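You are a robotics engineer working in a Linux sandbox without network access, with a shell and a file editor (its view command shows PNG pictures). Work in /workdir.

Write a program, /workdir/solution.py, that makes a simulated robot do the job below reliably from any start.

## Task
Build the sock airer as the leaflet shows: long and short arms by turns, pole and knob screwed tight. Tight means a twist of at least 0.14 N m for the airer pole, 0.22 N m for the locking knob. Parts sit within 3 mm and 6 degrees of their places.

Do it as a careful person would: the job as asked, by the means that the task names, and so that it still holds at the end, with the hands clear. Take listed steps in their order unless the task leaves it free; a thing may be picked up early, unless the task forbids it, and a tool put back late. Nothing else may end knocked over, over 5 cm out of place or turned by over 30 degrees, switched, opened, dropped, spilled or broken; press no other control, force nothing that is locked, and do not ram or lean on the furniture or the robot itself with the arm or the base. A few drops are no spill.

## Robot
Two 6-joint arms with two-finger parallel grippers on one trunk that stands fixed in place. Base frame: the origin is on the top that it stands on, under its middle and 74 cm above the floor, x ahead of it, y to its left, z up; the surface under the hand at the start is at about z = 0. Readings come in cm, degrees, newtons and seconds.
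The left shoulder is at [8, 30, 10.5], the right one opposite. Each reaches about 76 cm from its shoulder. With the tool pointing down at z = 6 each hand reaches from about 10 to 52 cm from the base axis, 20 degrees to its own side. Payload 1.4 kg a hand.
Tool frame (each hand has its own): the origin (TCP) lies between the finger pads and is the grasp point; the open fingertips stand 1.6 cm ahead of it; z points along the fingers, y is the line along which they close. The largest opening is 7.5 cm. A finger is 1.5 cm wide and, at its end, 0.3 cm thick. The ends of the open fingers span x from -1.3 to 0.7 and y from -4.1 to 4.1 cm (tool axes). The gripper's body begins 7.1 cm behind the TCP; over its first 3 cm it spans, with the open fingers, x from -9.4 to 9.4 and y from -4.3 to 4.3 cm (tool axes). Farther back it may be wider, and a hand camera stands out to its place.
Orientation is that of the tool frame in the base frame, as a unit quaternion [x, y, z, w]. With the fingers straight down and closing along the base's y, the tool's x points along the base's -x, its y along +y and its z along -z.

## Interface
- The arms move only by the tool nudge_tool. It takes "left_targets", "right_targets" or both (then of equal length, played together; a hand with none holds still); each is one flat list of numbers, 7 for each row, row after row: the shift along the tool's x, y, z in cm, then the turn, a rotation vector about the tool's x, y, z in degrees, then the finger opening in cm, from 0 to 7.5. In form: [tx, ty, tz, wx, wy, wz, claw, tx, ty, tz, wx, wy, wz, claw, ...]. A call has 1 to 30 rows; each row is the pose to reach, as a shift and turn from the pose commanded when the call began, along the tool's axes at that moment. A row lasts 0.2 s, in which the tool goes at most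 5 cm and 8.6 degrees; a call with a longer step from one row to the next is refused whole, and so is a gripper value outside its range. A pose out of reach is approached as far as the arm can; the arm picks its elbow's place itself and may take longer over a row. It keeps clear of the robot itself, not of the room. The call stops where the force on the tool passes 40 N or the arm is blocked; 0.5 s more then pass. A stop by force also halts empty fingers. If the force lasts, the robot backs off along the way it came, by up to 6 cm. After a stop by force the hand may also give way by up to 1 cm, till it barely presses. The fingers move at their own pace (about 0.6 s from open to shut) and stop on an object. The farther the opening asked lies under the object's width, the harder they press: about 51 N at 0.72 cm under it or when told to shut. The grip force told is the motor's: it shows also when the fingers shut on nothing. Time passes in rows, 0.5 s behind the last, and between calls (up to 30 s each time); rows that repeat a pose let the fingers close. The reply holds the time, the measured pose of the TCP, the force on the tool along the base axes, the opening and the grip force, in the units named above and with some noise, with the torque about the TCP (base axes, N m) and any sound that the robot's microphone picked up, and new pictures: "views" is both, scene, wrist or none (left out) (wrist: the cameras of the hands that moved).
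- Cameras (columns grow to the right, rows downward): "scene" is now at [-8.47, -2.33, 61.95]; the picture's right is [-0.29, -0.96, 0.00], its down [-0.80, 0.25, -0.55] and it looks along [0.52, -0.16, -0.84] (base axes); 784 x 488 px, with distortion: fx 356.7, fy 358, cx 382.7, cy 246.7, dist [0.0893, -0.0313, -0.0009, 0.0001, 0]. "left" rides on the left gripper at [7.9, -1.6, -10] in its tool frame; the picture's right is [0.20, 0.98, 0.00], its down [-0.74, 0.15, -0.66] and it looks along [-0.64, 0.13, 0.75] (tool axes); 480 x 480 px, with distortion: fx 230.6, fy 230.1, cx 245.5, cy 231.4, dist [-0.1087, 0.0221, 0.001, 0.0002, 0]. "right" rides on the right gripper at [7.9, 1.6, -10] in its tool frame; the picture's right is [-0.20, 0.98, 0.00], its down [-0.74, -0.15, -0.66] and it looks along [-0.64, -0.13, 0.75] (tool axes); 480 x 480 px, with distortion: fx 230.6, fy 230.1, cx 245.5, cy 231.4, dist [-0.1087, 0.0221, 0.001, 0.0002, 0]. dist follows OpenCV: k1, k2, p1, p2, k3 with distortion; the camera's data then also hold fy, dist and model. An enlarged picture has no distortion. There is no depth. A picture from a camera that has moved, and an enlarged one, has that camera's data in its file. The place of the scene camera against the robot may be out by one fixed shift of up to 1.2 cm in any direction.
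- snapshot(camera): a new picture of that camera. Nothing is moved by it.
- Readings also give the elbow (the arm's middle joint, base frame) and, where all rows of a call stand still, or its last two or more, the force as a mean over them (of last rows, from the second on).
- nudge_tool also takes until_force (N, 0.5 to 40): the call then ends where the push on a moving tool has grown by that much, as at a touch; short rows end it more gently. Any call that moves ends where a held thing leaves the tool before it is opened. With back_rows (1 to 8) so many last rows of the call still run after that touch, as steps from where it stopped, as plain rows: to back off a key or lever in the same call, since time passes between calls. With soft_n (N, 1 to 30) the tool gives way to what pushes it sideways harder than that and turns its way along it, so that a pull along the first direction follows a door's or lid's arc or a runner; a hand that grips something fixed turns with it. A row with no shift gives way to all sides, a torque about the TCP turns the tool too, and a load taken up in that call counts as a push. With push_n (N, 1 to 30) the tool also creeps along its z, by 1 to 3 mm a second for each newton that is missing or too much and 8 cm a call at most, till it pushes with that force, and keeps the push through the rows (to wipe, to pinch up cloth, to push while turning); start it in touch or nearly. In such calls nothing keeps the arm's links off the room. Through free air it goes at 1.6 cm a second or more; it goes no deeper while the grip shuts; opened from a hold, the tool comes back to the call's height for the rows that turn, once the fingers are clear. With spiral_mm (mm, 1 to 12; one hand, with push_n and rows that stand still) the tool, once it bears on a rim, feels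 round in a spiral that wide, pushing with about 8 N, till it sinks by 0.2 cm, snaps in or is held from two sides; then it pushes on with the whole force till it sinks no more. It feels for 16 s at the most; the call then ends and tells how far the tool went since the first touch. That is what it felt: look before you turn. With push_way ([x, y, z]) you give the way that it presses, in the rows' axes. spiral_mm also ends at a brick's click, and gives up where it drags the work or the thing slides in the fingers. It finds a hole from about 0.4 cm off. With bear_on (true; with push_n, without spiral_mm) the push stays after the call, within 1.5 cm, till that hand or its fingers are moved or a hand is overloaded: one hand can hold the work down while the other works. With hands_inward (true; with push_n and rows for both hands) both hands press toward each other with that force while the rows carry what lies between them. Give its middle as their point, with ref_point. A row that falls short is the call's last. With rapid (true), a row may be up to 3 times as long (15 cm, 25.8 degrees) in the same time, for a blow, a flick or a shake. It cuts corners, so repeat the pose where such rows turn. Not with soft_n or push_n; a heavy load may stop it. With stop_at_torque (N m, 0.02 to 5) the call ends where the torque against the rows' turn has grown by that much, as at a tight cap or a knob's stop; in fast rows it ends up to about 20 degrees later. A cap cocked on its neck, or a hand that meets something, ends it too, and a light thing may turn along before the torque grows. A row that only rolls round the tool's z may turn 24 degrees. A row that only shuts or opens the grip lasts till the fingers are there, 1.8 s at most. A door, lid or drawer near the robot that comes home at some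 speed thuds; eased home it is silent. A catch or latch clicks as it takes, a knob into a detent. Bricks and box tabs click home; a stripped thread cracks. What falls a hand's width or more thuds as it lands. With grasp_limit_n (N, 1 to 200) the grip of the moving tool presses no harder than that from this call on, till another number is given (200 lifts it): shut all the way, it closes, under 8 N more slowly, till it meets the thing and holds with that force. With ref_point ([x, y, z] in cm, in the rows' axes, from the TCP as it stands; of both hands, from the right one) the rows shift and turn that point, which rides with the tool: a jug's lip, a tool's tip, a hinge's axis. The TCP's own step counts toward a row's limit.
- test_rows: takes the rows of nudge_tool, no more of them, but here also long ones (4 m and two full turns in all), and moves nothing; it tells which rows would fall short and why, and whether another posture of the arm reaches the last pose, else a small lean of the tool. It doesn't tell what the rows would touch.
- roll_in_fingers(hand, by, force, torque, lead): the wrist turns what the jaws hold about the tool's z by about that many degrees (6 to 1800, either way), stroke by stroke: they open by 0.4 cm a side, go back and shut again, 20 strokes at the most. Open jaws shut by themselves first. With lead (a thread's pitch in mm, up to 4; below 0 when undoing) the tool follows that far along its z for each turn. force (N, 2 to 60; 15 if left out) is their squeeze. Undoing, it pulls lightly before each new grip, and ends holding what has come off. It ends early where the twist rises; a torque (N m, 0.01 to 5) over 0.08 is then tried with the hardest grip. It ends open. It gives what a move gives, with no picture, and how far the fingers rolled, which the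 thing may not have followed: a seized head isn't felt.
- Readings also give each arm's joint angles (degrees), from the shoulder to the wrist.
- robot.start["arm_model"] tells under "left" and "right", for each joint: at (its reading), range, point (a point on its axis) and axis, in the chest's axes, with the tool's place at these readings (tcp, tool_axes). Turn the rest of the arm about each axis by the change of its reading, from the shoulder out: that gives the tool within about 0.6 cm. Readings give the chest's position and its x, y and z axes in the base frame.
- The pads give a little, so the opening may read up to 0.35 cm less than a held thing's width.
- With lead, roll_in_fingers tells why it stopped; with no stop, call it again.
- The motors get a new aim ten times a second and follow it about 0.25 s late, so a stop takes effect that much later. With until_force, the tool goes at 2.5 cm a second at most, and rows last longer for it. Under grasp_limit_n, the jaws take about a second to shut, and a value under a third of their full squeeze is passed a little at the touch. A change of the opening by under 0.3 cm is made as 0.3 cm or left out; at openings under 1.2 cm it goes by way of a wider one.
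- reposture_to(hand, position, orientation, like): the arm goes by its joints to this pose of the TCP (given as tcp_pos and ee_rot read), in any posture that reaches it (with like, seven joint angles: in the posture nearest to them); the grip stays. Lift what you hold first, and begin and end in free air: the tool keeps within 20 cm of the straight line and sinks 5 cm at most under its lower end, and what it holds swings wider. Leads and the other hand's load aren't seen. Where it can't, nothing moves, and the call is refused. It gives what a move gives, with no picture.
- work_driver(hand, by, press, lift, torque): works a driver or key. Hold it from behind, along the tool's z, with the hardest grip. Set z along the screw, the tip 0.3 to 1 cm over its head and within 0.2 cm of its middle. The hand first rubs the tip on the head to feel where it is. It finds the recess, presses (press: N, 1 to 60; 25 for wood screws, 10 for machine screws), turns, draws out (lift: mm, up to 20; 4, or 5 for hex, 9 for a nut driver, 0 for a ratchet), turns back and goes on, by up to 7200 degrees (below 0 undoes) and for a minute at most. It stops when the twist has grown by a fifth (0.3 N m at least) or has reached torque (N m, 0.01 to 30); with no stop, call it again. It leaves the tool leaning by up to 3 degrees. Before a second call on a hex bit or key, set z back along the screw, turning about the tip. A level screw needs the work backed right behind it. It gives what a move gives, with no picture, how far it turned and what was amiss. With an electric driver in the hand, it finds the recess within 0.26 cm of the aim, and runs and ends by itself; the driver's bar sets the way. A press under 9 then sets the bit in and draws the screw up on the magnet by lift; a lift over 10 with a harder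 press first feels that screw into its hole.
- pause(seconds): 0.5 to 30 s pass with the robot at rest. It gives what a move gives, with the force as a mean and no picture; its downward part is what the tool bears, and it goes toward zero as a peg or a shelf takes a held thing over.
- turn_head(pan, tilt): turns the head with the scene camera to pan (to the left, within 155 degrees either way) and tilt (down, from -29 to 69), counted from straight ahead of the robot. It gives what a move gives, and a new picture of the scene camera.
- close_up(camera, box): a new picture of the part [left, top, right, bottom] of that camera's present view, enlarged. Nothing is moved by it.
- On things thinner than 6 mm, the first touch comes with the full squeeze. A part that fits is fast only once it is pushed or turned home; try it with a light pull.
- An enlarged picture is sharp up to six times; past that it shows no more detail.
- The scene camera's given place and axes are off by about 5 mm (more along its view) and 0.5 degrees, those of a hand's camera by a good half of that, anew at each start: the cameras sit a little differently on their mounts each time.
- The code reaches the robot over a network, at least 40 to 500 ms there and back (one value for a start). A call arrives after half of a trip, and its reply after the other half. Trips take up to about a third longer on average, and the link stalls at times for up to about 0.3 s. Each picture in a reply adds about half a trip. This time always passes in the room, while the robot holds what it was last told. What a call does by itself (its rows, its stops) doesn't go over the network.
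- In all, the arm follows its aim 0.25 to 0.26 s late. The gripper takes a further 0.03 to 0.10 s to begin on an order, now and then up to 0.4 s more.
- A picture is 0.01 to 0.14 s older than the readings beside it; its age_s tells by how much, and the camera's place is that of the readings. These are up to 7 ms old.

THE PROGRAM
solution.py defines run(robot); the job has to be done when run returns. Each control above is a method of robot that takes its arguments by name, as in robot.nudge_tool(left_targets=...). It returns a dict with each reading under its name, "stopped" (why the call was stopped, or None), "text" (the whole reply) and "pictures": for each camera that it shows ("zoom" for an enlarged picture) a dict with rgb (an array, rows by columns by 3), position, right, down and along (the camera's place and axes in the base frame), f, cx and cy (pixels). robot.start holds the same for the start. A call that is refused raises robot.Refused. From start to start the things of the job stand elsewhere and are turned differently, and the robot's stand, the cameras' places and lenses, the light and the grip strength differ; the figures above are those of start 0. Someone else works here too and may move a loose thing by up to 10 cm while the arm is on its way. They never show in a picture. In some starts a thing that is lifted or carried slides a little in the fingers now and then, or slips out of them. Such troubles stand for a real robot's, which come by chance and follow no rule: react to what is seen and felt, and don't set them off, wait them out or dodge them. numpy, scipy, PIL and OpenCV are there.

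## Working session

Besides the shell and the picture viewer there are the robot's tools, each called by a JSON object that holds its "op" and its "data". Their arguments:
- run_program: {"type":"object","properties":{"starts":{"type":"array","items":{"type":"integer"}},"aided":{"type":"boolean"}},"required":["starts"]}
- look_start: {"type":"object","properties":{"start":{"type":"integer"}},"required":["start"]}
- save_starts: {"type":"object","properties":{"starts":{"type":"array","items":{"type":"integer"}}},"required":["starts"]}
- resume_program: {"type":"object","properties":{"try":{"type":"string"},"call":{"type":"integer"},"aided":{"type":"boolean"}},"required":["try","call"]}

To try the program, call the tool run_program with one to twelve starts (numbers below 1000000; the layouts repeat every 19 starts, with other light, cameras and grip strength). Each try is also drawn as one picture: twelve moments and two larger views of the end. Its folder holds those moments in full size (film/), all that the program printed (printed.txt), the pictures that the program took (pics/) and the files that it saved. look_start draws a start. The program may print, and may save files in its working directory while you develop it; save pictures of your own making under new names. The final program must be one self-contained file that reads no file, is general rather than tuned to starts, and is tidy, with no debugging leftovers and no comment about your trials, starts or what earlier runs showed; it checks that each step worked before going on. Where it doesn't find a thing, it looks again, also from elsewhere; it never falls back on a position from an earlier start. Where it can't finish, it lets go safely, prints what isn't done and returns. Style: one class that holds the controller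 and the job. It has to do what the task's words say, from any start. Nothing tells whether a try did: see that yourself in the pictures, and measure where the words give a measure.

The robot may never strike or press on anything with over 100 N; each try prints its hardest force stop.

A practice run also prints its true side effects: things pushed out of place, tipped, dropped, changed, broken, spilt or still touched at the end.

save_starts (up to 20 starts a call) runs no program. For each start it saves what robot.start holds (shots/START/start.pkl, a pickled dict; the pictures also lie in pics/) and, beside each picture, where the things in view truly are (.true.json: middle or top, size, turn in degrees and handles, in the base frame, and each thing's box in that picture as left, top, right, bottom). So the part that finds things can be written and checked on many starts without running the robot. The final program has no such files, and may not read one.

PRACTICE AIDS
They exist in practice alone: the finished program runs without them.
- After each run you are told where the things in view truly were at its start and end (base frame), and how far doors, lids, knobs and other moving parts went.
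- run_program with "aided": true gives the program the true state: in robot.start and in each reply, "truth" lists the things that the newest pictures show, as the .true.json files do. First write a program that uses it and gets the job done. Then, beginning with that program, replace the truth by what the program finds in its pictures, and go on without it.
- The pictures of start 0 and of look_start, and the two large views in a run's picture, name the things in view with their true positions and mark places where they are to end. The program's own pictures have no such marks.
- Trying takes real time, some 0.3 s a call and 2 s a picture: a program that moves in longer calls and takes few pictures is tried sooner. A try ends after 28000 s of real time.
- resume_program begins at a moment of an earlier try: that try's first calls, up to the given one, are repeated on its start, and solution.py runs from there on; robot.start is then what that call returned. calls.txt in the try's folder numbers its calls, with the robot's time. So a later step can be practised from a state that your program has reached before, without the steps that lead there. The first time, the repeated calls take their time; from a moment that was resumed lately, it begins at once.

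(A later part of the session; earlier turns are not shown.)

```bash
cd /workdir; sed -n 520,1020p solution.py
```

```text
    def ramp(values, low, high):
        return np.clip((values - low) / (high - low), 0, 1)

    smooth = cv2.GaussianBlur(rgb.astype(np.float32), (0, 0), 0.6)
    warmth = (smooth[..., 0] - smooth[..., 2]) / (smooth[..., 0] + smooth[..., 2] + 10)
    brown, light = warmth >= min(0.25, np.percentile(warmth, 90)), smooth.mean(2)
    warmth += 0.4 - np.median(warmth[brown])
    wood, blue = ramp(warmth, 0.18, 0.28), ramp(-warmth, 0.05, 0.2)
    grey, pale = 1 - wood - blue, ramp(light / np.median(light[brown]), 0.8, 1.05)
    return {"wood": wood, "blue": blue, "white": grey * pale, "dark": grey * (1 - pale),
            "paper": grey * ramp(light / np.percentile(light, 98.5), 0.72, 0.85)}


def bench_map(wood):
    """The pixels within the outline of the large wooden areas."""
    outlines = cv2.findContours(np.uint8(wood > 0.5), cv2.RETR_EXTERNAL, cv2.CHAIN_APPROX_SIMPLE)[0]
    large = [outline for outline in outlines if cv2.contourArea(outline) > 0.015 * wood.size]
    mask = np.zeros(wood.shape, np.uint8)
    return cv2.fillConvexPoly(mask, cv2.convexHull(np.vstack(large)), 1) if large else mask


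def sample(image, pixels):
    at = np.round(pixels).astype(int)
    clipped = np.clip(at, 0, np.array(image.shape[::-1]) - 1)
    return image[clipped[..., 1], clipped[..., 0]] * (at == clipped).all(-1)


def likeness(picture, inside, around, sketches):
    """For sketches in the camera's frame: the mean of one map over each and of another round it."""
    pixels = project(picture, sketches)
    ways = circle(12)
    corners = np.take_along_axis(pixels, (pixels @ ways.T).argmax(1)[..., None], 1)
    corners += ways * (1.5 + picture["f"] * 0.4 / sketches[:, :1, 2:])
    sides = np.roll(corners, 1, 1) - corners
    ring = np.mean([sample(around, corners + t * sides) for t in (0.1, 0.3, 0.5, 0.7, 0.9)], 0)
    return sample(inside, pixels[:, :CORE]).mean(1) + np.average(ring, 1, norm(sides, axis=2))


def kind_of(name):
    return name.split()[0]


def sigmas(tilt, yaw, across, height):
    """Standard deviations of a pose, as a step."""
    return np.r_[np.radians([tilt, tilt, yaw]), across, across, height]


class Setback(Exception):
    """A step did not work out."""


class SockAirer:
    """The robot's controller and the job."""

    SLACK = sigmas(0.2, 0.2, 0.07, 0.07)

    def __init__(self, robot):
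        self.robot = robot
        self.now = robot.start
        self.lenses = dict(robot.start["pictures"])
        self.shapes = make_shapes()
        self.holds = {kind: make_holds(kind) for kind in HANDLING}
        self.parts = {}
        self.seats = {}
        self.done = set()
        self.refuted = []
        self.slots = {}
        self.x = np.zeros(0)
        self.cov = np.zeros((0, 0))
        self.arms = {}
        for hand in HANDS:
            self.add_arm(hand)
        self.add_state("scene", sigmas(0.5, 0.5, 0.8, 1.0))

    # ------------------------------------------------------------ the arms' geometry

    def add_arm(self, hand):
        """Sets up an arm and its errors. These may be large, but nearly cancel at the fingertips straight ahead."""
        model, chest = self.now["arm_model"][hand], np.array(self.now["chest position"])
        arm = self.arms[hand] = SimpleNamespace(
            zero=np.array(model["at"])[JOINTS], limits=np.array(model["range"])[JOINTS],
            points=np.array(model["point"])[JOINTS] + chest, axes=unit(np.array(model["axis"])[JOINTS]),
            tool=pose(Rotation.from_matrix(np.transpose(model["tool_axes"])).as_matrix(), model["tcp"] + chest),
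            angles=np.array(AHEAD), read=self.read_pose(hand), grip=OPEN, hold=None, barred=[])
        arm.limits[2, 0] = 20
        arm.unfolded = self.unfold(hand, arm.tool)
        arm.senses = np.sign(wrap(self.unfold(hand, self.forward(hand, arm.zero + 5)[0]) - arm.unfolded))
        arm.mount = inv(arm.read) @ camera_pose(self.lenses[hand])
        self.add_state(hand + " base", sigmas(0.8, 0.5, 4, 4))
        self.add_state(hand + " joints", np.radians([0.7, 0.7, 1, 3.5, 3, 3]))
        self.add_state(hand + " gains", np.full(6, 0.007))
        self.add_state(hand + " slack", self.SLACK)
        self.add_state(hand + " mount", sigmas(0.3, 0.3, 0.15, 0.25))
        tips = adjoint(inv(self.forward(hand, arm.angles)[0]))[3:] @ self.frame(hand)[1]
        self.cov = self.solve(self.x, tips, np.eye(3) / 0.55 ** 2, np.zeros(3))
        arm.angles = np.array(self.now[hand + "_joint angles"])[JOINTS]

    def read_pose(self, hand):
        return pose(Rotation.from_quat(self.now[hand + "_ee_rot"]).as_matrix(), self.now[hand + "_tcp_pos"])

    def forward(self, hand, angles):
        """The tool's pose at these joint angles, and the joints' points and axes."""
        arm, chain, points, axes = self.arms[hand], np.eye(4), [], []
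        for point, axis, angle in zip(arm.points, arm.axes, np.radians(angles - arm.zero)):
            points.append(apply(chain, point))
            axes.append(chain[:3, :3] @ axis)
            spin = rot(axis * angle)
            chain = chain @ pose(spin, point - spin @ point)
        return chain @ arm.tool, np.array(points), np.array(axes)

    def joint_errors(self, hand, angles):
        return (np.degrees(self.state(hand + " joints"))
                + self.state(hand + " gains") * (angles - self.arms[hand].zero))

    def unfold(self, hand, tools):
        """The joints' angles for tool poses, each but for a constant; NaN where a pose is out of reach.
        Points in the plane of the arm are complex numbers."""
        arm = self.arms[hand]
        base, shoulder, elbow, knuckle = arm.points[:4]
        yaw, roll = apply(inv(arm.tool), arm.points[4:])

        def wrist_of(tool):
            place = tool[..., :3, :] @ [*roll[:2], yaw[2], 1] - base
            outward = unit(place * [1, 1, 0])
            across = np.cross(UP, outward)
            pivot = np.cross(across, tool[..., :3, 2])
            plane = outward + 1j * UP
            return plane, across, pivot, (place * plane).sum(-1), (unit(pivot) * plane).sum(-1)

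        plane, _, _, place, facing = wrist_of(arm.tool)
        shoulder, elbow, knuckle = (np.array([shoulder, elbow, knuckle]) - base) @ plane
        upper, fore, last = abs(elbow - shoulder), abs(knuckle - elbow), (place - knuckle) / facing
        plane, across, pivot, place, facing = wrist_of(tools)
        span = place - last * facing - shoulder
        cosine = (abs(span) ** 2 - upper ** 2 - fore ** 2) / (2 * upper * fore)
        bend = np.arccos(np.where(abs(cosine) < 1, cosine, np.nan))
        rise = np.angle(span) + np.arctan2(fore * np.sin(bend), upper + fore * np.cos(bend))
        x, y, z = np.moveaxis(tools[..., :3, :3], -1, 0)
        return np.degrees(np.stack([
            np.arctan2(plane[..., 1].real, plane[..., 0].real), -rise, bend, rise - bend - np.angle(facing),
            np.arctan2(norm(pivot, axis=-1), (across * z).sum(-1)),
            -np.arctan2((pivot * y).sum(-1), (pivot * x).sum(-1))], -1))

    def inverse(self, hand, goals):
        """Joint readings that truly put the tool at poses, and the degrees left to the nearest limit."""
        arm = self.arms[hand]
        goals = inv(self.base_error(hand)) @ goals @ inv(from_step(self.state(hand + " slack")))
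        middle = arm.limits.mean(1)
        angles = middle + wrap((self.unfold(hand, goals) - arm.unfolded) * arm.senses + arm.zero - middle)
        angles -= self.joint_errors(hand, angles) / (1 + self.state(hand + " gains"))
        room = np.minimum(angles - arm.limits[:, 0], arm.limits[:, 1] - angles).min(-1)
        return np.nan_to_num(angles), np.nan_to_num(room, nan=-90.0)

    def base_error(self, hand):
        base = shift(*self.arms[hand].points[0])
        return base @ from_step(self.state(hand + " base")) @ inv(base)

    def bearing(self, hand, position):
        offset = np.asarray(position)[:2] - self.arms[hand].points[0, :2]
        return np.degrees(np.arctan2(offset[1], offset[0]))

    # ------------------------------------------------------------ the filter

    def add_state(self, name, sigma):
        """Starts a block of six unknowns afresh."""
        if name not in self.slots:
            self.slots[name] = slice(len(self.x), len(self.x) + 6)
            self.x, self.cov = np.pad(self.x, (0, 6)), np.pad(self.cov, (0, 6))
        at = self.slots[name]
        self.x[at] = self.cov[at] = self.cov[:, at] = 0
        self.loosen(name, sigma)

    def loosen(self, name, sigma, axes=np.eye(4)):
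        """Adds doubt to a block; for a part it may be given in other axes that ride on it."""
        at, root = self.slots[name], adjoint(axes) * sigma
        if name in self.parts and not self.parts[name].shape.period:
            root[2] = 0
        self.cov[at, at] += root @ root.T

    def belief(self):
        return self.x.copy(), self.cov.copy(), dict(self.slots), {n: copy(p) for n, p in self.parts.items()}

    def believe(self, belief):
        self.x, self.cov, self.slots, self.parts = belief

    def state(self, name):
        return self.x[self.slots[name]]

    def put(self, name, parent, relative, sigma=np.zeros(6)):
        """Notes a part as standing free (parent None), in a hand or on another part."""
        self.parts[name] = SimpleNamespace(shape=self.shapes[kind_of(name)], parent=parent, pose=relative)
        self.add_state(name, sigma)

    def forget(self, name):
        """Drops what is known of a part, and of those on it."""
        del self.parts[name]
        self.done.discard(name)
        for other in [other for other, part in self.parts.items() if part.parent == name]:
            self.forget(other)

    def frame(self, name):
        """True pose of a hand, camera or part, and its twist for each unknown."""
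        twists = np.zeros((6, len(self.x)))
        if name is None:
            return np.eye(4), twists
        if name in HANDS:
            arm, base = self.arms[name], self.base_error(name)
            tool, points, axes = self.forward(name, arm.angles + self.joint_errors(name, arm.angles))
            joints = adjoint(base) @ np.vstack([axes.T, np.cross(points, axes).T])
            twists[:, self.slots[name + " base"]] = adjoint(base @ shift(*arm.points[0]))
            twists[:, self.slots[name + " joints"]] = joints
            twists[:, self.slots[name + " gains"]] = joints * np.radians(arm.angles - arm.zero)
            before, own = base @ tool @ inv(self.forward(name, arm.angles)[0]) @ arm.read, name + " slack"
        elif name == "scene camera":
            before, own = camera_pose(self.lenses["scene"]), "scene"
        elif name.endswith(" camera"):
            hand = name.split()[0]
            before, twists = self.frame(hand)
            before, own = before @ self.arms[hand].mount, hand + " mount"
        else:
            before, twists = self.frame(self.parts[name].parent)
            before, own = before @ self.parts[name].pose, name
        result = before @ from_step(self.state(own))
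        twists[:, self.slots[own]] = adjoint(result)
        return result, twists

    def where(self, name):
        return self.frame(name)[0]

    def relation(self, name, viewer):
        """A frame as seen from another, and its step (in its own axes) for each unknown."""
        (part, part_twists), (eye, eye_twists) = self.frame(name), self.frame(viewer)
        return inv(eye) @ part, adjoint(inv(part)) @ (part_twists - eye_twists)

    def solve(self, prior, slopes, weight, pull):
        """Kalman step for the evidence exp(pull.s - s.weight.s / 2) on the steps s = slopes (x - self.x)."""
        gain = self.cov @ slopes.T @ inv(np.eye(len(pull)) + weight @ slopes @ self.cov @ slopes.T)
        self.x = prior + gain @ (pull + weight @ slopes @ (self.x - prior))
        cov = self.cov - gain @ weight @ slopes @ self.cov
        return (cov + cov.T) / 2

    def screens(self, camera, name):
        """What may hide the part from the camera."""
        back = inv(self.where(camera + " camera"))
        found = [(gripper_solids(self.now[h + "_opening"]), back @ self.where(h)) for h in HANDS]
        shape = self.parts[name].shape
        target = apply(back @ self.where(name), shape.middle)
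        for other, part in self.parts.items():
            frame = back @ self.where(other)
            middle = apply(frame, part.shape.middle)
            nearest = target * np.clip(middle @ target / (target @ target), 0, 1)
            if other != name and norm(middle - nearest) < part.shape.radius + shape.radius:
                found.append((part.shape.solids, frame))
        return found

    def edges_of(self, name, camera, picture):
        seen_from = self.relation(name, camera + " camera")[0]
        return contour(self.parts[name].shape, seen_from, picture, self.screens(camera, name))

    def lock_on(self, camera, picture, names, prior):
        """Coarse search, part by part, for a start of the fine fit."""
        cov = self.cov
        for name in names:
            shape = self.parts[name].shape
            seen_from, slopes = self.relation(name, camera + " camera")
            spread = slopes @ self.cov @ slopes.T
            points, tangents = self.edges_of(name, camera, picture)
            if len(points) < 25:
                continue
            sway = outline_pixels(points, tangents, seen_from, picture)[2]
            if np.percentile(((sway @ spread) * sway).sum(1), 80) < 1.5 ** 2:
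                continue
            step, merit = search_pose(points, tangents, seen_from, spread, picture)
            if shape.period == 45 and spread[2, 2] > np.radians(8) ** 2:
                screens = self.screens(camera, name)
                narrow = np.diag([1, 1, np.radians(5) / np.sqrt(spread[2, 2]), 1, 1, 1])
                for yaw in (-18, -9, 0, 9, 18):
                    start = seen_from @ turn("z", yaw)
                    back = adjoint(turn("z", -yaw)) @ narrow
                    edges = contour(shape, start, picture, screens)
                    other, better = search_pose(*edges, start, back @ spread @ back.T, picture)
                    if better > merit:
                        step, merit = to_step(turn("z", yaw) @ from_step(other)), better
            weight = sway.T @ sway * 3 / len(sway)
            self.cov = self.solve(self.x, slopes, weight, weight @ step)
        self.cov = cov

    def fit(self, camera, picture, names, need=0.4):
        """Fits the parts to a picture. The first must match well enough, or nothing is changed.
        Gives the share of each part's edges that was found."""
        prior, image = self.x.copy(), picture["rgb"].astype(np.float32)
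        self.lock_on(camera, picture, names, prior)
        shares, cov, edges = dict.fromkeys(names, 0.0), self.cov, {}
        for lap, reach in enumerate((7, 5, 4, 4, 3, 3)):
            if lap in (0, 3):
                edges = {n: self.edges_of(n, camera, picture) for n in names
                         if lap == 0 or shares[n] > 0.6 * need}
                edges = {n: e for n, e in edges.items() if len(e[0]) >= 25}
            if names[0] not in edges:
                break
            slopes, weight, pull = [], np.zeros((6 * len(edges),) * 2), []
            for k, (name, (points, tangents)) in enumerate(edges.items()):
                seen_from, slope = self.relation(name, camera + " camera")
                pixels, normals, sway = outline_pixels(points, tangents, seen_from, picture)
                offsets, found = find_edges(image, pixels, normals, reach)
                blur = 0.4 ** 2 + (0.008 * norm(sway[:, 3:], axis=1)) ** 2
                trust = found / (1 + offsets ** 2 / (blur + (reach / 5) ** 2)) / blur * min(0.25, 40 / len(points))
                shares[name] = rarity(normals) @ (found & (np.abs(offsets) < 0.6 + np.sqrt(blur)))
                weight[6 * k:6 * k + 6, 6 * k:6 * k + 6] = sway.T @ (trust[:, None] * sway)
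                pull.append(sway.T @ (trust * offsets))
                slopes.append(slope)
            cov = self.solve(prior, np.vstack(slopes), weight, np.concatenate(pull))
        change = self.x - prior
        surprise = np.sqrt(change @ np.linalg.solve(self.cov + 1e-12 * np.eye(len(change)), change))
        if names[0] not in edges or shares[names[0]] < need or surprise > 7 + len(edges):
            self.x = prior
            return {}
        self.cov = cov
        for name, part in self.parts.items():
            part.pose = part.pose @ from_step(self.state(name))
            self.x[self.slots[name]] = 0
        return {n: s for n, s in shares.items() if s >= need}

    def enlarge(self, camera, points, margin):
        """An enlarged picture round these points, or None where they are out of view."""
        lens = self.lenses[camera]
        local = apply(inv(self.where(camera + " camera")), np.atleast_2d(points))
        pixels = project(lens, local)
        size = np.array(lens["rgb"].shape[1::-1])
        pad = lens["f"] * margin / np.maximum(local[:, 2:], 3)
        low, high = np.maximum((pixels - pad).min(0), 0), np.minimum((pixels + pad).max(0), size)
        if (high - low).min() < 12:
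            return None
        half = np.maximum(high - low, size / 6) / 2
        middle = np.clip((low + high) / 2, half, size - half)
        window = [int(round(v)) for v in np.r_[middle - half, middle + half]]
        picture = self.robot.close_up(camera=camera, box=window)["pictures"]["zoom"]
        if camera in HANDS:
            self.arms[camera].read = camera_pose(picture) @ inv(self.arms[camera].mount)
        return picture

    def look(self, camera, names, points=None, margin=1.0, need=0.4):
        """Fits the parts to an enlarged picture of the points, or else of the whole first part."""
        if points is None:
            points = apply(self.where(names[0]), self.parts[names[0]].shape.edges[::20, :3])
        picture = self.enlarge(camera, points, margin)
        return {} if picture is None else self.fit(camera, picture, names, need)

    # ------------------------------------------------------------ moving

    def take_readings(self, reply):
        self.now = reply
        for hand, arm in self.arms.items():
            angles = np.array(reply[hand + "_joint angles"])[JOINTS]
            travel = norm(angles - arm.angles)
            arm.angles, arm.read = angles, self.read_pose(hand)
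            if travel > 0.15:
                keep, at = np.exp(-0.01 - travel / 50), self.slots[hand + " slack"]
                self.x[at] *= keep
                self.cov[at] *= keep
                self.cov[:, at] *= keep
                self.loosen(hand + " slack", self.SLACK * np.sqrt(1 - keep ** 2))

    def play(self, hand, postures, grip=None, **options):
        """Takes the arm through these joint readings, a row each. Tells whether a rise of the torque ended it."""
        arm = self.arms[hand]
        arm.grip = arm.grip if grip is None else grip
        start, reads = arm.read, [self.forward(hand, angles)[0] for angles in postures]
        for first in range(0, len(reads), 30):
            steps = [to_step(inv(start) @ read) for read in reads[first:first + 30]]
            targets = [round(float(v), 4) for step in steps for v in (*step[3:], *np.degrees(step[:3]), arm.grip)]
            start = reads[first + len(steps) - 1]
            self.take_readings(self.robot.nudge_tool(**{hand + "_targets": targets}, **options))
            if self.now["stopped"]:
                if "torque" in self.now["stopped"] and "stop_at_torque" in options:
                    return True
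                raise Setback(f"the {hand} arm was {self.now['stopped']}")
            if "out of reach" in self.now["text"] and norm((arm.read - start)[:3, 3]) > 1:
                arm.barred.append(postures[-1])
                raise Setback(f"the {hand} arm fell short")
        return False

    @staticmethod
    def pace(poses, speed, spin):
        """Places along a path (in counts of its legs) that lie a row apart, with a soft start and end."""
        steps = [to_step(inv(a) @ b) for a, b in zip(poses, poses[1:])]
        marks = np.cumsum([0] + [max(norm(s[3:]) / speed, np.degrees(norm(s[:3])) / spin, 1e-6) for s in steps])
        count = int(np.ceil(marks[-1] + (1.4 if marks[-1] > 0.6 else 0)))
        strides = np.minimum(1, 0.4 * np.minimum(np.arange(1, count + 1), np.arange(count, 0, -1)))
        return np.interp(np.cumsum(strides) / strides.sum() * marks[-1], marks, np.arange(len(poses)))

    def move(self, hand, *goals, speed=2.0, spin=7.5, **options):
        """Takes the tool straight through true poses; speed and spin are for a row."""
        poses, rows = [self.where(hand), *goals], []
        for place in self.pace(poses, speed, spin):
            leg = min(int(place), len(goals) - 1)
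            rows.append(between(poses[leg], poses[leg + 1], place - leg))
        postures, room = self.inverse(hand, np.array(rows))
        if room.min() < -2:
            raise Setback(f"the {hand} hand can't reach that far")
        return self.play(hand, postures, **options)

    def held(self, hand):
        return next((name for name, part in self.parts.items() if part.parent == hand), None)

    def gripper(self, hand, opening):
        return gripper_spheres(opening, self.arms[hand].mount[:3, 3])

    def body(self, hand, angles, opening, ignore=()):
        """Spheres round the gripper and what it holds, and then round the arm down to its base."""
        tool, points, _ = self.forward(hand, angles + self.joint_errors(hand, angles))
        near = self.gripper(hand, opening)
        if self.held(hand) not in (None, *ignore):
            part = self.parts[self.held(hand)]
            near = np.vstack([near, np.c_[apply(part.pose, part.shape.cloud[:60]), np.full(60, 0.3)]])
        return placed(self.base_error(hand), np.vstack([
            placed(tool, near), [*points[4], 3.2], np.linspace([*points[3], 4.2], [*points[2], 4.6], 6),
            np.linspace([*points[2], 4.6], [*points[1], 4.6], 8), [*points[0], 5.5],
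            [[points[0, 0], points[0, 1] + y, 0, 6] for y in (-6, 0, 6)]]))

    def gauge(self, hand, ignore=(), parked=False):
        """A function of a posture: the gaps from its spheres to all things, and to the bench.
        The other arm counts where it is, or where it will be once it is parked."""
        clouds = [apply(self.where(name), part.shape.cloud) for name, part in self.parts.items()
                  if name not in ignore and part.parent not in HANDS]
        things, other, robot = cKDTree(np.vstack([[0, 0, 0], *clouds]), balanced_tree=False), OTHER[hand], POST
        if other not in ignore:
            posture = self.inverse(other, tool_pose(*PARKS[other], 20))[0] if parked else self.arms[other].angles
            robot = np.vstack([POST, self.body(other, posture, self.now[other + "_opening"], ignore) + [0, 0, 0, 1.5]])

        def gaps(angles, opening):
            spheres = self.body(hand, angles, opening, ignore)
            at, radii = spheres[:, :3], spheres[:, 3]
            near = np.min([things.query(at, distance_upper_bound=7.5)[0] - radii,
                           (BENCH[1] - at[:, :2]).min(1) - radii, clearance(spheres, robot) - 1.8], 0)
            near[:-LINKS] = np.minimum(near[:-LINKS], clearance(spheres[:-LINKS], spheres[-STUMP:]))
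            return np.array([near, at[:, 2] - radii])
        return gaps

    def route(self, hand, end, opening):
        """Joint readings along a short, clear way to end. Only near its ends does the hand come close to things."""
        start, gaps, limits = self.arms[hand].angles, self.gauge(hand), self.arms[hand].limits
        ends = np.array([gaps(start, opening), gaps(end, opening)]) - 0.25
        growth = np.r_[np.full(ends.shape[-1] - LINKS, 0.05), np.zeros(LINKS)]
        rng = np.random.default_rng(len(self.arms[hand].barred))

        def free(angles):
            need = ends + norm([start, end] - angles, axis=1)[:, None, None] * growth
            return (gaps(angles, opening) >= np.minimum(need.min(0), margin)).all()

        def advance(tree, target):
            way = min(tree, key=lambda way: norm(way[-1] - target))
            line = np.linspace(way[-1], target, int(norm(target - way[-1]) / 2.5) + 2)[1:]
            tree.append(way + list(takewhile(free, line)))
            return tree[-1]

        for margin, lap in product((2.8, 1.2, 0.1), range(500)):
            if lap == 0:
                trees = [[start]], [[end]]
            stray = rng.normal(size=6) * [15, 16, 20, 25, 15, 20] + [0, -8, -14, 0, 0, 0]
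            target = np.clip(start + rng.uniform() * (end - start) + (lap / 100) ** 0.4 * stray, *(limits + [4, -4]).T)
            way = advance(trees[lap % 2], target)
            rest = advance(trees[1 - lap % 2], way[-1])
            if norm(rest[-1] - way[-1]) < 1e-6:
                break
        else:
            raise Setback(f"there is no clear way for the {hand} hand")
        path = np.array(way + rest[-2::-1])[::-1 if lap % 2 else 1]
        for _ in range(160 if lap else 0):
            first, last = np.sort(rng.integers(len(path), size=2))
            piece = path[first:last + 1]
            tauter = piece + (np.linspace(piece[0], piece[-1], len(piece)) - piece) * (rng.uniform(size=6) < 0.7)
            if all(map(free, rng.permutation(tauter[1:-1]))):
                piece[:] = tauter
        return path

    def travel(self, hand, goal, grip=None):
        """Takes the tool to a true pose round whatever is in the way."""
        end, room = self.inverse(hand, goal)
        if room < 0:
            raise Setback(f"the {hand} hand can't reach that far")
        if grip is not None and abs(grip - self.arms[hand].grip) > 0.3:
            self.set_grip(hand, grip)
        path = self.route(hand, end, self.now[hand + "_opening"])
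        places = self.pace([self.forward(hand, angles)[0] for angles in path], 3.2, 7.0)
        self.play(hand, np.transpose([np.interp(places, np.arange(len(path)), joint) for joint in path.T]))

    def set_grip(self, hand, opening, force=None):
        self.arms[hand].grip = opening
        options = {} if force is None else {"grasp_limit_n": force}
        self.take_readings(self.robot.nudge_tool(**{hand + "_targets": [0, 0, 0, 0, 0, 0, opening]}, **options))
        return self.now[hand + "_opening"]


    # ------------------------------------------------------------ finding things

    def park(self, hand):
        """Takes an arm out of the way and out of the scene camera's view."""
        if norm(self.where(hand)[:3, 3] - PARKS[hand][0]) > 4:
            self.travel(hand, tool_pose(*PARKS[hand], 20))
```

```bash
cd /workdir; sed -n 1020,1460p solution.py
```

```text
    def face(self, pan=-16, tilt=55):
        """Turns the head. Tells whether it had to move."""
        if norm(np.subtract(self.now["head pan, tilt"], (pan, tilt))) < 1:
            return False
        self.take_readings(self.robot.turn_head(pan=pan, tilt=tilt))
        self.loosen("scene", sigmas(0.3, 0.3, 0.3, 0.3))
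        self.lenses["scene"] = self.now["pictures"]["scene"]
        return True

    def snapshot(self, camera):
        return self.robot.snapshot(camera=camera)["pictures"][camera]

    def outlooks(self):
        """Pictures of the bench from ever more places: the head's camera first, then the hands'."""
        for hand in HANDS:
            self.park(hand)
        for head in ((-16, 55), (-55, 55), (20, 60)):
            yield "scene", self.lenses["scene"] if self.face(*head) else self.snapshot("scene")
        self.face(-45, 58)
        for hand, position, yaw in OUTLOOKS:
            with suppress(Setback):
                self.park(OTHER[hand])
                self.travel(hand, tool_pose(position, yaw, 5))
            yield hand, self.snapshot(hand)
            if hand == "right":
                yield "scene", self.snapshot("scene")

    def covered(self, camera, picture, colour):
        """Which pixels show the robot, the leaflet or a known part of this colour."""
        mask = np.zeros(picture["rgb"].shape[:2], np.uint8)
        back = inv(self.where(camera + " camera"))
        spheres = np.vstack([self.body(h, self.arms[h].angles, self.now[h + "_opening"]) for h in HANDS] + [POST])
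        clouds = [(spheres[:, :3], spheres[:, 3] + 0.6)]
        clouds += [(apply(self.where(name), part.shape.cloud), 0.45) for name, part in self.parts.items()
                   if part.shape.colour in (colour, "paper") or colour == "paper"]
        for points, radii in clouds:
            local = apply(back, points)
            sizes = picture["f"] * radii / np.maximum(local[:, 2], 1)
            ahead = local[:, 2] > 4 + radii
            for pixel, size in zip(project(picture, local[ahead]).astype(int).tolist(), sizes[ahead]):
                cv2.circle(mask, pixel, int(size + 1), 1, -1)
        return mask > 0

    def rests(self, kind, fallen):
        """The ways a thing may lie: its pose, its turns about the vertical, and the doubt in a sighting of it.
        A fallen part may also be propped on something, or have stayed on top of the airer."""
        shape = self.shapes[kind]
        if kind == "leaflet":
            return [(shift(), range(-45, 46, 4), sigmas(0.3, 4, 1.5, 0.1))]
        if kind in ARM_LENGTH:
            rests = [(shift(-shape.middle[0], 0, RACK_TOP), range(0, 360, 6), sigmas(0.3, 4, 1, 0.03))]
        else:
            boarded = kind in ("pole", "knob")
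            rests = [(shift(z=0.5 * boarded), [0], sigmas(0.05, 13, 2.5 if kind == "pole" else 1, 0.02 + boarded / 2))]
        for lie in tumbles(kind) if fallen and kind in HANDLING else ():
            step = 6 if shape.radius > 5 else 20 if abs(lie[2, 2]) < 0.9 else 360
            yaws, spin = range(0, 360, step), min(0.6 * step, 13)
            rests.append((laid(shape, lie), yaws, sigmas(0.5, spin, 0.7, 0.03)))
            for level in (2.2, 20.0) if "hub" in self.done else (2.2,):
                rests.append((shift(z=level) @ laid(shape, lie), yaws, sigmas(11, 1.5 * spin, 0.6, 1.8)))
        return rests

    def sightings(self, kind, fallen, camera, picture, maps):
        """Poses, the likeliest first, at which the picture's colours suggest a part of this kind."""
        shape, near = self.shapes[kind], cv2.dilate(maps["own"], np.ones((5, 5)))
        around = 0.3 * (maps["wood"] - 1) - 0.7 * maps[shape.colour]
        back = inv(self.where(camera + " camera"))
        pitch = 1.0 if kind in ("foot", "leaflet") else 0.4
        grid = np.stack(np.meshgrid(*map(np.arange, *BENCH, (pitch, pitch)), [0.0]), -1).reshape(-1, 3)
        found = []
        for number, (rest, yaws, sigma) in enumerate(self.rests(kind, fallen)):
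            middle = apply(rest, shape.sketch[:CORE]).mean(0)
            places = grid if middle[2] < 18 else grid[norm(grid - self.where("foot")[:3, 3], axis=1) < 11]
            places = places[sample(near, project(picture, apply(back, places + UP * middle[2]))) > 0.6]
            for yaw in yaws if len(places) else ():
                lie = turn("z", yaw) @ shift(*-middle[:2]) @ rest
                sketches = apply(back, places)[:, None] + apply(lie, shape.sketch) @ back[:3, :3].T
                scores = likeness(picture, maps["own"], around, sketches)
                for _ in range(4):
                    best = scores.argmax()
                    found.append(SimpleNamespace(
                        score=scores[best], rest=number, yaw=yaw, sigma=sigma, pose=shift(*places[best]) @ lie,
                        ray=unit(apply(back, places[best] + UP * middle[2]))))
                    scores[norm(places - places[best], axis=1) < 3] = -1
        return sorted((guess for guess in found if guess.score > 0.2), key=lambda guess: -guess.score)

    def tint(self, name, camera, picture, colours):
        """The mean of a map of the picture over a part."""
        core = apply(self.relation(name, camera + " camera")[0], self.parts[name].shape.sketch[:CORE])
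        return sample(colours, project(picture, core)).mean()

    def ends(self, name):
        return apply(self.where(name), np.outer([0, 2], self.parts[name].shape.middle))

    def weigh(self, name, guess, camera, zoom, picture, own):
        """Fits a guess to an enlarged picture. Gives the evidence for it and the belief that would follow."""
        before, evidence = self.belief(), 0.0
        self.put(name, None, guess.pose)
        middle, propped = apply(guess.pose, self.parts[name].shape.middle), guess.sigma[5] > 1
        axes = pointing(middle, middle - self.where(camera + " camera")[:3, 3] if propped else UP)
        self.loosen(name, guess.sigma, inv(guess.pose) @ axes)
        self.loosen(name, sigmas(0, 13 * (self.parts[name].shape.period == 45), 0, 0))
        share = self.fit(camera, zoom, [name], need=0.55).get(name, 0)
        if share and all(norm(self.ends(name) - ends, axis=1).max() > 1.2 for ends in self.refuted):
            evidence = ((share - 0.4) * len(self.edges_of(name, camera, zoom)[0]) * (0.88 if propped else 1)
                        * np.clip(4 * self.tint(name, camera, picture, own) - 1.4, 0, 1))
        after = self.belief()
        self.believe(before)
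        return evidence, after

    def identify(self, name, fallen, camera, picture):
        """Checks the likeliest sightings by a close look each. Tells whether the part was found."""
        shape, maps = self.shapes[kind_of(name)], colour_maps(picture["rgb"])
        own = maps["own"] = maps[shape.colour] * ~self.covered(camera, picture, shape.colour)
        if fallen:
            own *= bench_map(maps["wood"])
        found = self.sightings(kind_of(name), fallen, camera, picture, maps)
        for _ in range(4):
            if not found:
                break
            first, guesses, others = found[0], [], []
            distance = norm(apply(first.pose, shape.middle) - self.where(camera + " camera")[:3, 3])
            for guess in found:
                if norm(guess.ray - first.ray) * distance > 2.5:
                    others.append(guess)
                elif guess.score > first.score - 0.3 and all(
                        guess.rest != other.rest or abs(wrap(guess.yaw - other.yaw)) > 30 for other in guesses):
                    guesses.append(guess)
            found = others
            zoom = self.enlarge(camera, apply(first.pose, shape.sketch), 1 + 1.5 * first.sigma[3])
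            trials = [self.weigh(name, guess, camera, zoom, picture, own) for guess in guesses[:24] if zoom]
            evidence, belief = max(trials, key=lambda trial: trial[0], default=(0, None))
            if evidence:
                self.believe(belief)
                return True
        return False

    def take_stock(self, camera):
        """Looks once, from where the camera is, for all parts that are missing."""
        picture = self.snapshot(camera)
        for name in ORDER:
            if name not in self.parts:
                self.identify(name, True, camera, picture)

    def find(self, wanted, others=(), fallen=True):
        """Looks for a thing till it is found, and for the others on the way."""
        for camera, picture in self.outlooks():
            for name in (wanted, *others):
                if name not in self.parts:
                    self.identify(name, fallen, camera, picture)
            if wanted in self.parts:
                break
        self.face()
        if wanted not in self.parts:
            self.refuted.clear()
            raise Setback(f"the {wanted} is nowhere to be seen")

    def survey(self):
        """Finds the parts as they are laid out, and notes the fixtures that they stand on."""
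        self.find("foot", ["leaflet", "pole", "hub", "cover", *ARMS, "knob"], fallen=False)
        for kind in ARM_LENGTH:
            arms = [self.where(name) for name in ARMS if kind in name and name in self.parts]
            if arms:
                middle = np.mean(arms, 0)
                self.put("rack " + kind, None, upright((*middle[:2, 3], 0), heading(middle)))
        if "pole" in self.parts and "rack short" in self.parts:
            under = upright((*self.where("pole")[:2, 3], 0), heading(self.where("rack short")))
            self.put("board", None, under @ shift(y=7.5))
        self.take_stock("scene")

    def spot(self, name, camera, doubts, axes=None, need=0.55):
        """Looks at a known part, allowing for ever greater doubts till it matches well. Tells whether it is there."""
        axes = pointing(self.parts[name].shape.middle, self.where(name)[2, :3]) if axes is None else axes
        best, belief = 0, self.belief()
        for sigma in doubts:
            before = self.belief()
            self.loosen(name, sigma, axes)
            shares = self.look(camera, [name], margin=1.5 + 1.5 * sigma[3], need=max(need, best + 0.06))
            if shares:
                best, belief = shares[name], self.belief()
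            self.believe(before)
            if best > 0.8:
                break
        self.believe(belief)
        return best > 0

    def read_hub(self):
        """Sees by the blue arms on it how the hub is turned."""
        arms = [name for name in self.mounted() if name in ARMS]
        picture, hub = self.snapshot("scene"), self.where("hub")
        maps, back = colour_maps(picture["rgb"]), inv(self.where("scene camera"))
        yaws, scores = np.arange(-180, 180, 2), 0
        for name in arms:
            shape = self.parts[name].shape
            sketches = [apply(back @ hub @ turn("z", yaw) @ self.seats[name], shape.sketch) for yaw in yaws]
            scores += likeness(picture, maps[shape.colour], -0.7 * maps[shape.colour], np.array(sketches))
        self.parts["hub"].pose = self.parts["hub"].pose @ turn("z", yaws[np.argmax(scores - np.abs(yaws) / 900)])
        self.loosen("hub", sigmas(0.5, 2.5, 0.02, 0.01))
        self.look("scene", ["hub", "pole", *arms], margin=4)

    # ------------------------------------------------------------ taking and setting down

    def away(self, hand, goal, back=0.0, up=0.0):
        """goal drawn back along the fingers and raised, leaning outward where the arm is short of reach."""
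        plane = upright(goal[:3, 3], self.bearing(hand, goal[:3, 3]))
        places = []
        for rate in (0, 0.7, 1.4, 2.1):
            place = shift(z=up) @ plane @ turn("y", -rate * (back + up)) @ inv(plane) @ goal @ shift(z=-back)
            places.append((self.inverse(hand, place)[1], place))
            if places[-1][0] > 8:
                break
        return max(places, key=lambda p: p[0])[1]

    def ease(self, hand, goal, gaps, opening, margin=0.0):
        """How freely the hand can come to goal and leave it; below 0 it can't."""
        worst = 1.5
        for back, up in ((0, 0), (8, 0), (3, 0), (0, 1.5), (4, 1.5)):
            angles, room = self.inverse(hand, self.away(hand, goal, back, up) if back + up else goal)
            things, bench = gaps(angles, opening)[:, :-6] - margin
            if any(norm(angles - barred) < 12 for barred in self.arms[hand].barred):
                return -1
            worst = min(worst, (room - 3) / 10, things[:20].min() + 0.1, things[20:].min() - 0.2,
                        bench[20:].min() - 0.5)
            if worst < 0:
                break
        return worst

    def clears(self, hand, name, hold, place):
        """Whether the gripper stays above whatever the part lies on at this place."""
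        spheres = placed(place @ hold.pose, self.gripper(hand, hold.gape))
        bottoms = spheres[:, 2] - spheres[:, 3]
        return bottoms[20:].min() > 0.5 and bottoms.min() > lowest(self.parts[name].shape, place) + 0.05

    def apart(self, left, right):
        """The gap between the grippers as they come to, and leave, these two holds on one part."""
        sweeps = [np.vstack([placed(hold.pose @ shift(z=-back), self.gripper(hand, opening)) for back, opening
                             in ((0, hold.width), (0, hold.gape), (2, hold.gape), (5, hold.gape))])
                  for hand, hold in zip(HANDS, (left, right))]
        return clearance(*sweeps).min()

    def detour(self, hand, name, hold):
        """What it would still take to get from this hold to a proper one in the right hand."""
        if hand == "right" and hold.proper:
            return 0
        if name not in ARMS and max(hold.pose[2, [0, 2]]) < 0.2 and self.clears(hand, name, hold, np.eye(4)):
            return 3
        if hand == "left" and (name not in ARMS or self.apart(hold, self.holds["long"][0]) > 0.5):
            return 5
        return 8 + (hand == "left")

    def choose(self, name, place, proper=False):
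        """The best hand and hold to take a part from this place, if there is one."""
        options = []
        for hand in ["right"] if proper else HANDS:
            gaps, bearing = self.gauge(hand, [name], parked=True), self.bearing(hand, place[:3, 3])
            for hold in self.holds[kind_of(name)]:
                tool = place @ hold.pose
                aside = abs(wrap(tool_yaw(tool) - bearing))
                if hold.proper >= proper and tool[2, 2] < -0.5 and aside < 120 and self.clears(hand, name, hold, place):
                    options.append((self.detour(hand, name, hold) + hold.cost + aside / 150, hand, hold, gaps))
        best, least = None, np.inf
        for cost, hand, hold, gaps in sorted(options, key=lambda option: option[0]):
            ease = self.ease(hand, place @ hold.pose, gaps, hold.gape) if cost - 1.5 < least else -1
            if ease >= 0 and cost - ease < least:
                best, least = (hand, hold), cost - ease
        return best

    def pads(self, hand, name):
        """The frame between the pads, on the part that they hold."""
        return self.relation(hand, name)[0] @ shift(z=self.arms[hand].hold.depth)

    def relocate(self, hand, name):
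        """Looks for a part that the hand's camera doesn't show where it was seen before."""
        print(f"The {name} isn't where it was seen.")
        self.refuted.append(self.ends(name))
        self.forget(name)
        self.take_stock(hand)
        self.take_stock("scene")

    def pick(self, hand, name, hold):
        """Takes a part from where it lies, or from the other hand."""
        giver = self.parts[name].parent
        if giver is None:
            self.park(OTHER[hand])
        self.arms[hand].hold = hold
        self.travel(hand, self.away(hand, self.where(name) @ hold.pose, 8), hold.gape)
        for back in (3, 0):
            if not self.spot(name, hand, [np.zeros(6), sigmas(2, 4, 1.0, 0.5)], need=0.5):
                if giver:
                    raise Setback(f"the {name} isn't in the {giver} hand as it was")
                return self.relocate(hand, name)
            goal = self.where(name) @ hold.pose
            if back and self.ease(hand, goal, self.gauge(hand, [name, giver]), hold.gape) < -0.3:
                return print(f"The {name} has to be taken another way.")
            self.move(hand, self.away(hand, goal, back), speed=1.2)
        for _ in range(2):
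            if norm((goal - self.where(hand))[:3, 3]) > 0.17:
                self.move(hand, goal)
        if abs(self.set_grip(hand, 0, 40) - hold.width) > 0.4:
            raise Setback(f"the {hand} hand missed the {name}")
        seen = self.relation(hand, name)[0]
        held = turn("z", 0 if name in ARMS else wrap(tool_yaw(seen) - tool_yaw(hold.pose))) @ hold.pose
        slid = to_step(inv(held) @ seen) * [0, 1, 0, 1, 0, 1]
        self.put(name, hand, inv(held @ from_step(slid)), sigmas(0.3, 0.3, 0.02, 0.02))
        self.seats.pop(name, None)
        self.refuted.clear()
        self.loosen(name, [0, 0.03, 0, 0.1, 0, 0.1], self.pads(hand, name))
        if giver:
            self.withdraw(giver)
        else:
            here, up = self.where(hand), HANDLING[kind_of(name)].clear if self.where(name)[2, 3] > 15 else 1.5
            self.move(hand, self.away(hand, here, up=up), self.away(hand, here, 4, up), speed=1.0)
        self.check_hold(hand, name)

    def grips(self, hand):
        return self.now[hand + "_grip_force"] > 8 and self.now[hand + "_opening"] > 0.5

    def check_hold(self, hand, name):
        """Makes sure that the part is in the hand, and sees how it lies there."""
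        if not self.grips(hand):
            raise Setback(f"the {name} slipped out of the {hand} hand")
        slides = np.outer([0.1, 0.6, 1.5], [0.02, 0.35, 0.02, 1, 0.1, 1])
        if not self.spot(name, hand, slides, self.pads(hand, name), need=0.5):
            raise Setback(f"the {name} isn't in the {hand} hand as it was")

    def ready(self, name):
        """Whether the part lies in the right hand as it has to for fitting."""
        hold, how = self.arms["right"].hold, HANDLING[kind_of(name)]
        if self.parts[name].parent != "right" or not hold.proper:
            return False
        pads = self.pads("right", name)
        return abs(lean(pads) - lean(hold.pose)) < 9 and norm(pads[:3, 3] - how.point) < 1.3

    def withdraw(self, hand, distance=6):
        self.set_grip(hand, self.arms[hand].hold.gape)
        self.move(hand, self.away(hand, self.where(hand), distance), speed=1.5)

    def free_places(self, hand, name, lie):
        """Poses on free bench, the nearest first, at which the hand can leave its part in this attitude."""
        shape, gape = self.parts[name].shape, self.arms[hand].hold.gape
        lie, grasp = laid(shape, lie), self.relation(hand, name)[0]
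        gaps = self.gauge(hand, [name], parked=True)
        things = np.vstack([apply(self.where(n), p.shape.cloud) for n, p in self.parts.items() if n != name])
        spots = np.stack(np.meshgrid(np.arange(16, 56, 2.5), np.arange(-66, 30, 2.5)), -1).reshape(-1, 2)
        free = cKDTree(things[:, :2]).query(spots)[0] - norm(apply(lie, shape.cloud)[:, :2], axis=1).max()
        costs = (norm(spots - self.where(name)[:2, 3], axis=1) - 3 * np.minimum(free, 5)
                 + 3 * np.maximum(abs(norm(spots - self.arms["right"].points[0, :2], axis=1) - 33) - 9, 0))
        for k, aside in product(np.argsort(costs), (0, -30, 30)):
            place = upright((*spots[k], 0), self.bearing(hand, spots[k]) + aside - tool_yaw(lie @ grasp)) @ lie
            if free[k] > 1.5 and self.ease(hand, place @ grasp, gaps, gape) > 0.3:
                yield place

    def lower(self, hand, name, place, height):
        self.move(hand, shift(z=height) @ place @ self.relation(hand, name)[0], speed=0.6)
        self.put(name, None, place, sigmas(0.05, 3, 0.4, 0.02))
        self.withdraw(hand)

    def stand(self, hand, name):
        """Stands the held part where the right hand can take it properly. Tells whether there was such a place."""
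        for place in islice(self.free_places(hand, name, np.eye(4)), 60):
            if self.choose(name, place, proper=True):
                self.park(OTHER[hand])
                self.travel(hand, shift(z=3) @ place @ self.relation(hand, name)[0])
                self.check_hold(hand, name)
                self.lower(hand, name, place, -0.15)
                if not self.spot(name, hand, [np.zeros(6)], need=0.5):
                    raise Setback(f"the {name} doesn't stand as it was set down")
                return True
        return False

    def put_away(self, hand):
        """Lays the held part on free bench from just above it, with the fingers pointing down."""
        name = self.held(hand)
        lie = tool_pose((0, 0, 0), 0, 20) @ self.relation(name, hand)[0]
        place = next(self.free_places(hand, name, lie), None)
        if place is None:
            raise Setback(f"there is no room to lay the {name} down")
        self.park(OTHER[hand])
        self.travel(hand, shift(z=4) @ place @ self.relation(hand, name)[0])
        self.lower(hand, name, place, 0.3)
        self.forget(name)

    def meeting(self, name, holds):
        """A low pose in free air at which both hands can have these holds on the part, if there is one."""
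        rng = np.random.default_rng(0)
        places = np.tile(np.eye(4), (20000, 1, 1))
        places[:, :3, :3] = Rotation.random(len(places), random_state=rng).as_matrix()
        places[:, :3, 3] = rng.uniform((14, -12, 6), (46, 22, 32), (len(places), 3))
        merit = np.full(len(places), 1.5)
        for (hand, hold), back in product(holds.items(), (0, 8)):
            merit = np.minimum(merit, (self.inverse(hand, places @ hold.pose @ shift(z=-back))[1] - 8) / 10)
            places, merit = places[merit > 0], merit[merit > 0]
        gaps = {hand: self.gauge(hand, [name, *HANDS]) for hand in HANDS}
        for place in places[np.argsort(places[:, 2, 3] / 15 - merit)[:300]]:
            if lowest(self.parts[name].shape, place) > 6 and all(
                    self.ease(hand, place @ hold.pose, gaps[hand], hold.gape, 1.5) > 0 for hand, hold in holds.items()):
                bodies = [self.body(hand, self.inverse(hand, place @ hold.pose)[0], hold.gape, (name,))
                          for hand, hold in holds.items()]
                if min(clearance(a[-LINKS:], b).min() for a, b in (bodies, bodies[::-1])) > 3.3:
                    return place
        return None

    def hand_over(self, giver, name):
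        """Passes the part to the other hand, for a better hold. Tells whether there was a way to."""
        taker, mine = OTHER[giver], copy(self.arms[giver].hold)
        mine.pose, options = self.relation(giver, name)[0], []
        for hold in self.holds[kind_of(name)]:
            holds = {giver: mine, taker: hold}
            gap = self.apart(holds["left"], holds["right"])
            if gap > 0.3 and self.detour(taker, name, hold) <= 5:
                options.append((self.detour(taker, name, hold) + hold.cost - min(gap, 1.2), holds))
        for _, holds in sorted(options, key=lambda option: option[0])[:25]:
            place = self.meeting(name, holds)
            if place is not None:
                self.park(taker)
                self.travel(giver, place @ mine.pose)
                self.check_hold(giver, name)
                self.pick(taker, name, holds[taker])
                return True
        return False

    def fetch(self, name):
        """Gets the part into the right hand, held as it has to be for fitting."""
        for _ in range(7):
            if name not in self.parts:
                self.find(name, ORDER)
            hand = self.parts[name].parent
            if self.ready(name):
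                return self.park("left")
            if hand is None:
                choice = self.choose(name, self.where(name))
                if not choice:
                    raise Setback(f"neither hand can take the {name}")
                self.pick(choice[0], name, choice[1])
            elif not (name not in ARMS and self.stand(hand, name) or self.hand_over(hand, name)):
                self.put_away(hand)
        raise Setback(f"the {name} can't be got into the right hold")

    # ------------------------------------------------------------ fitting
```

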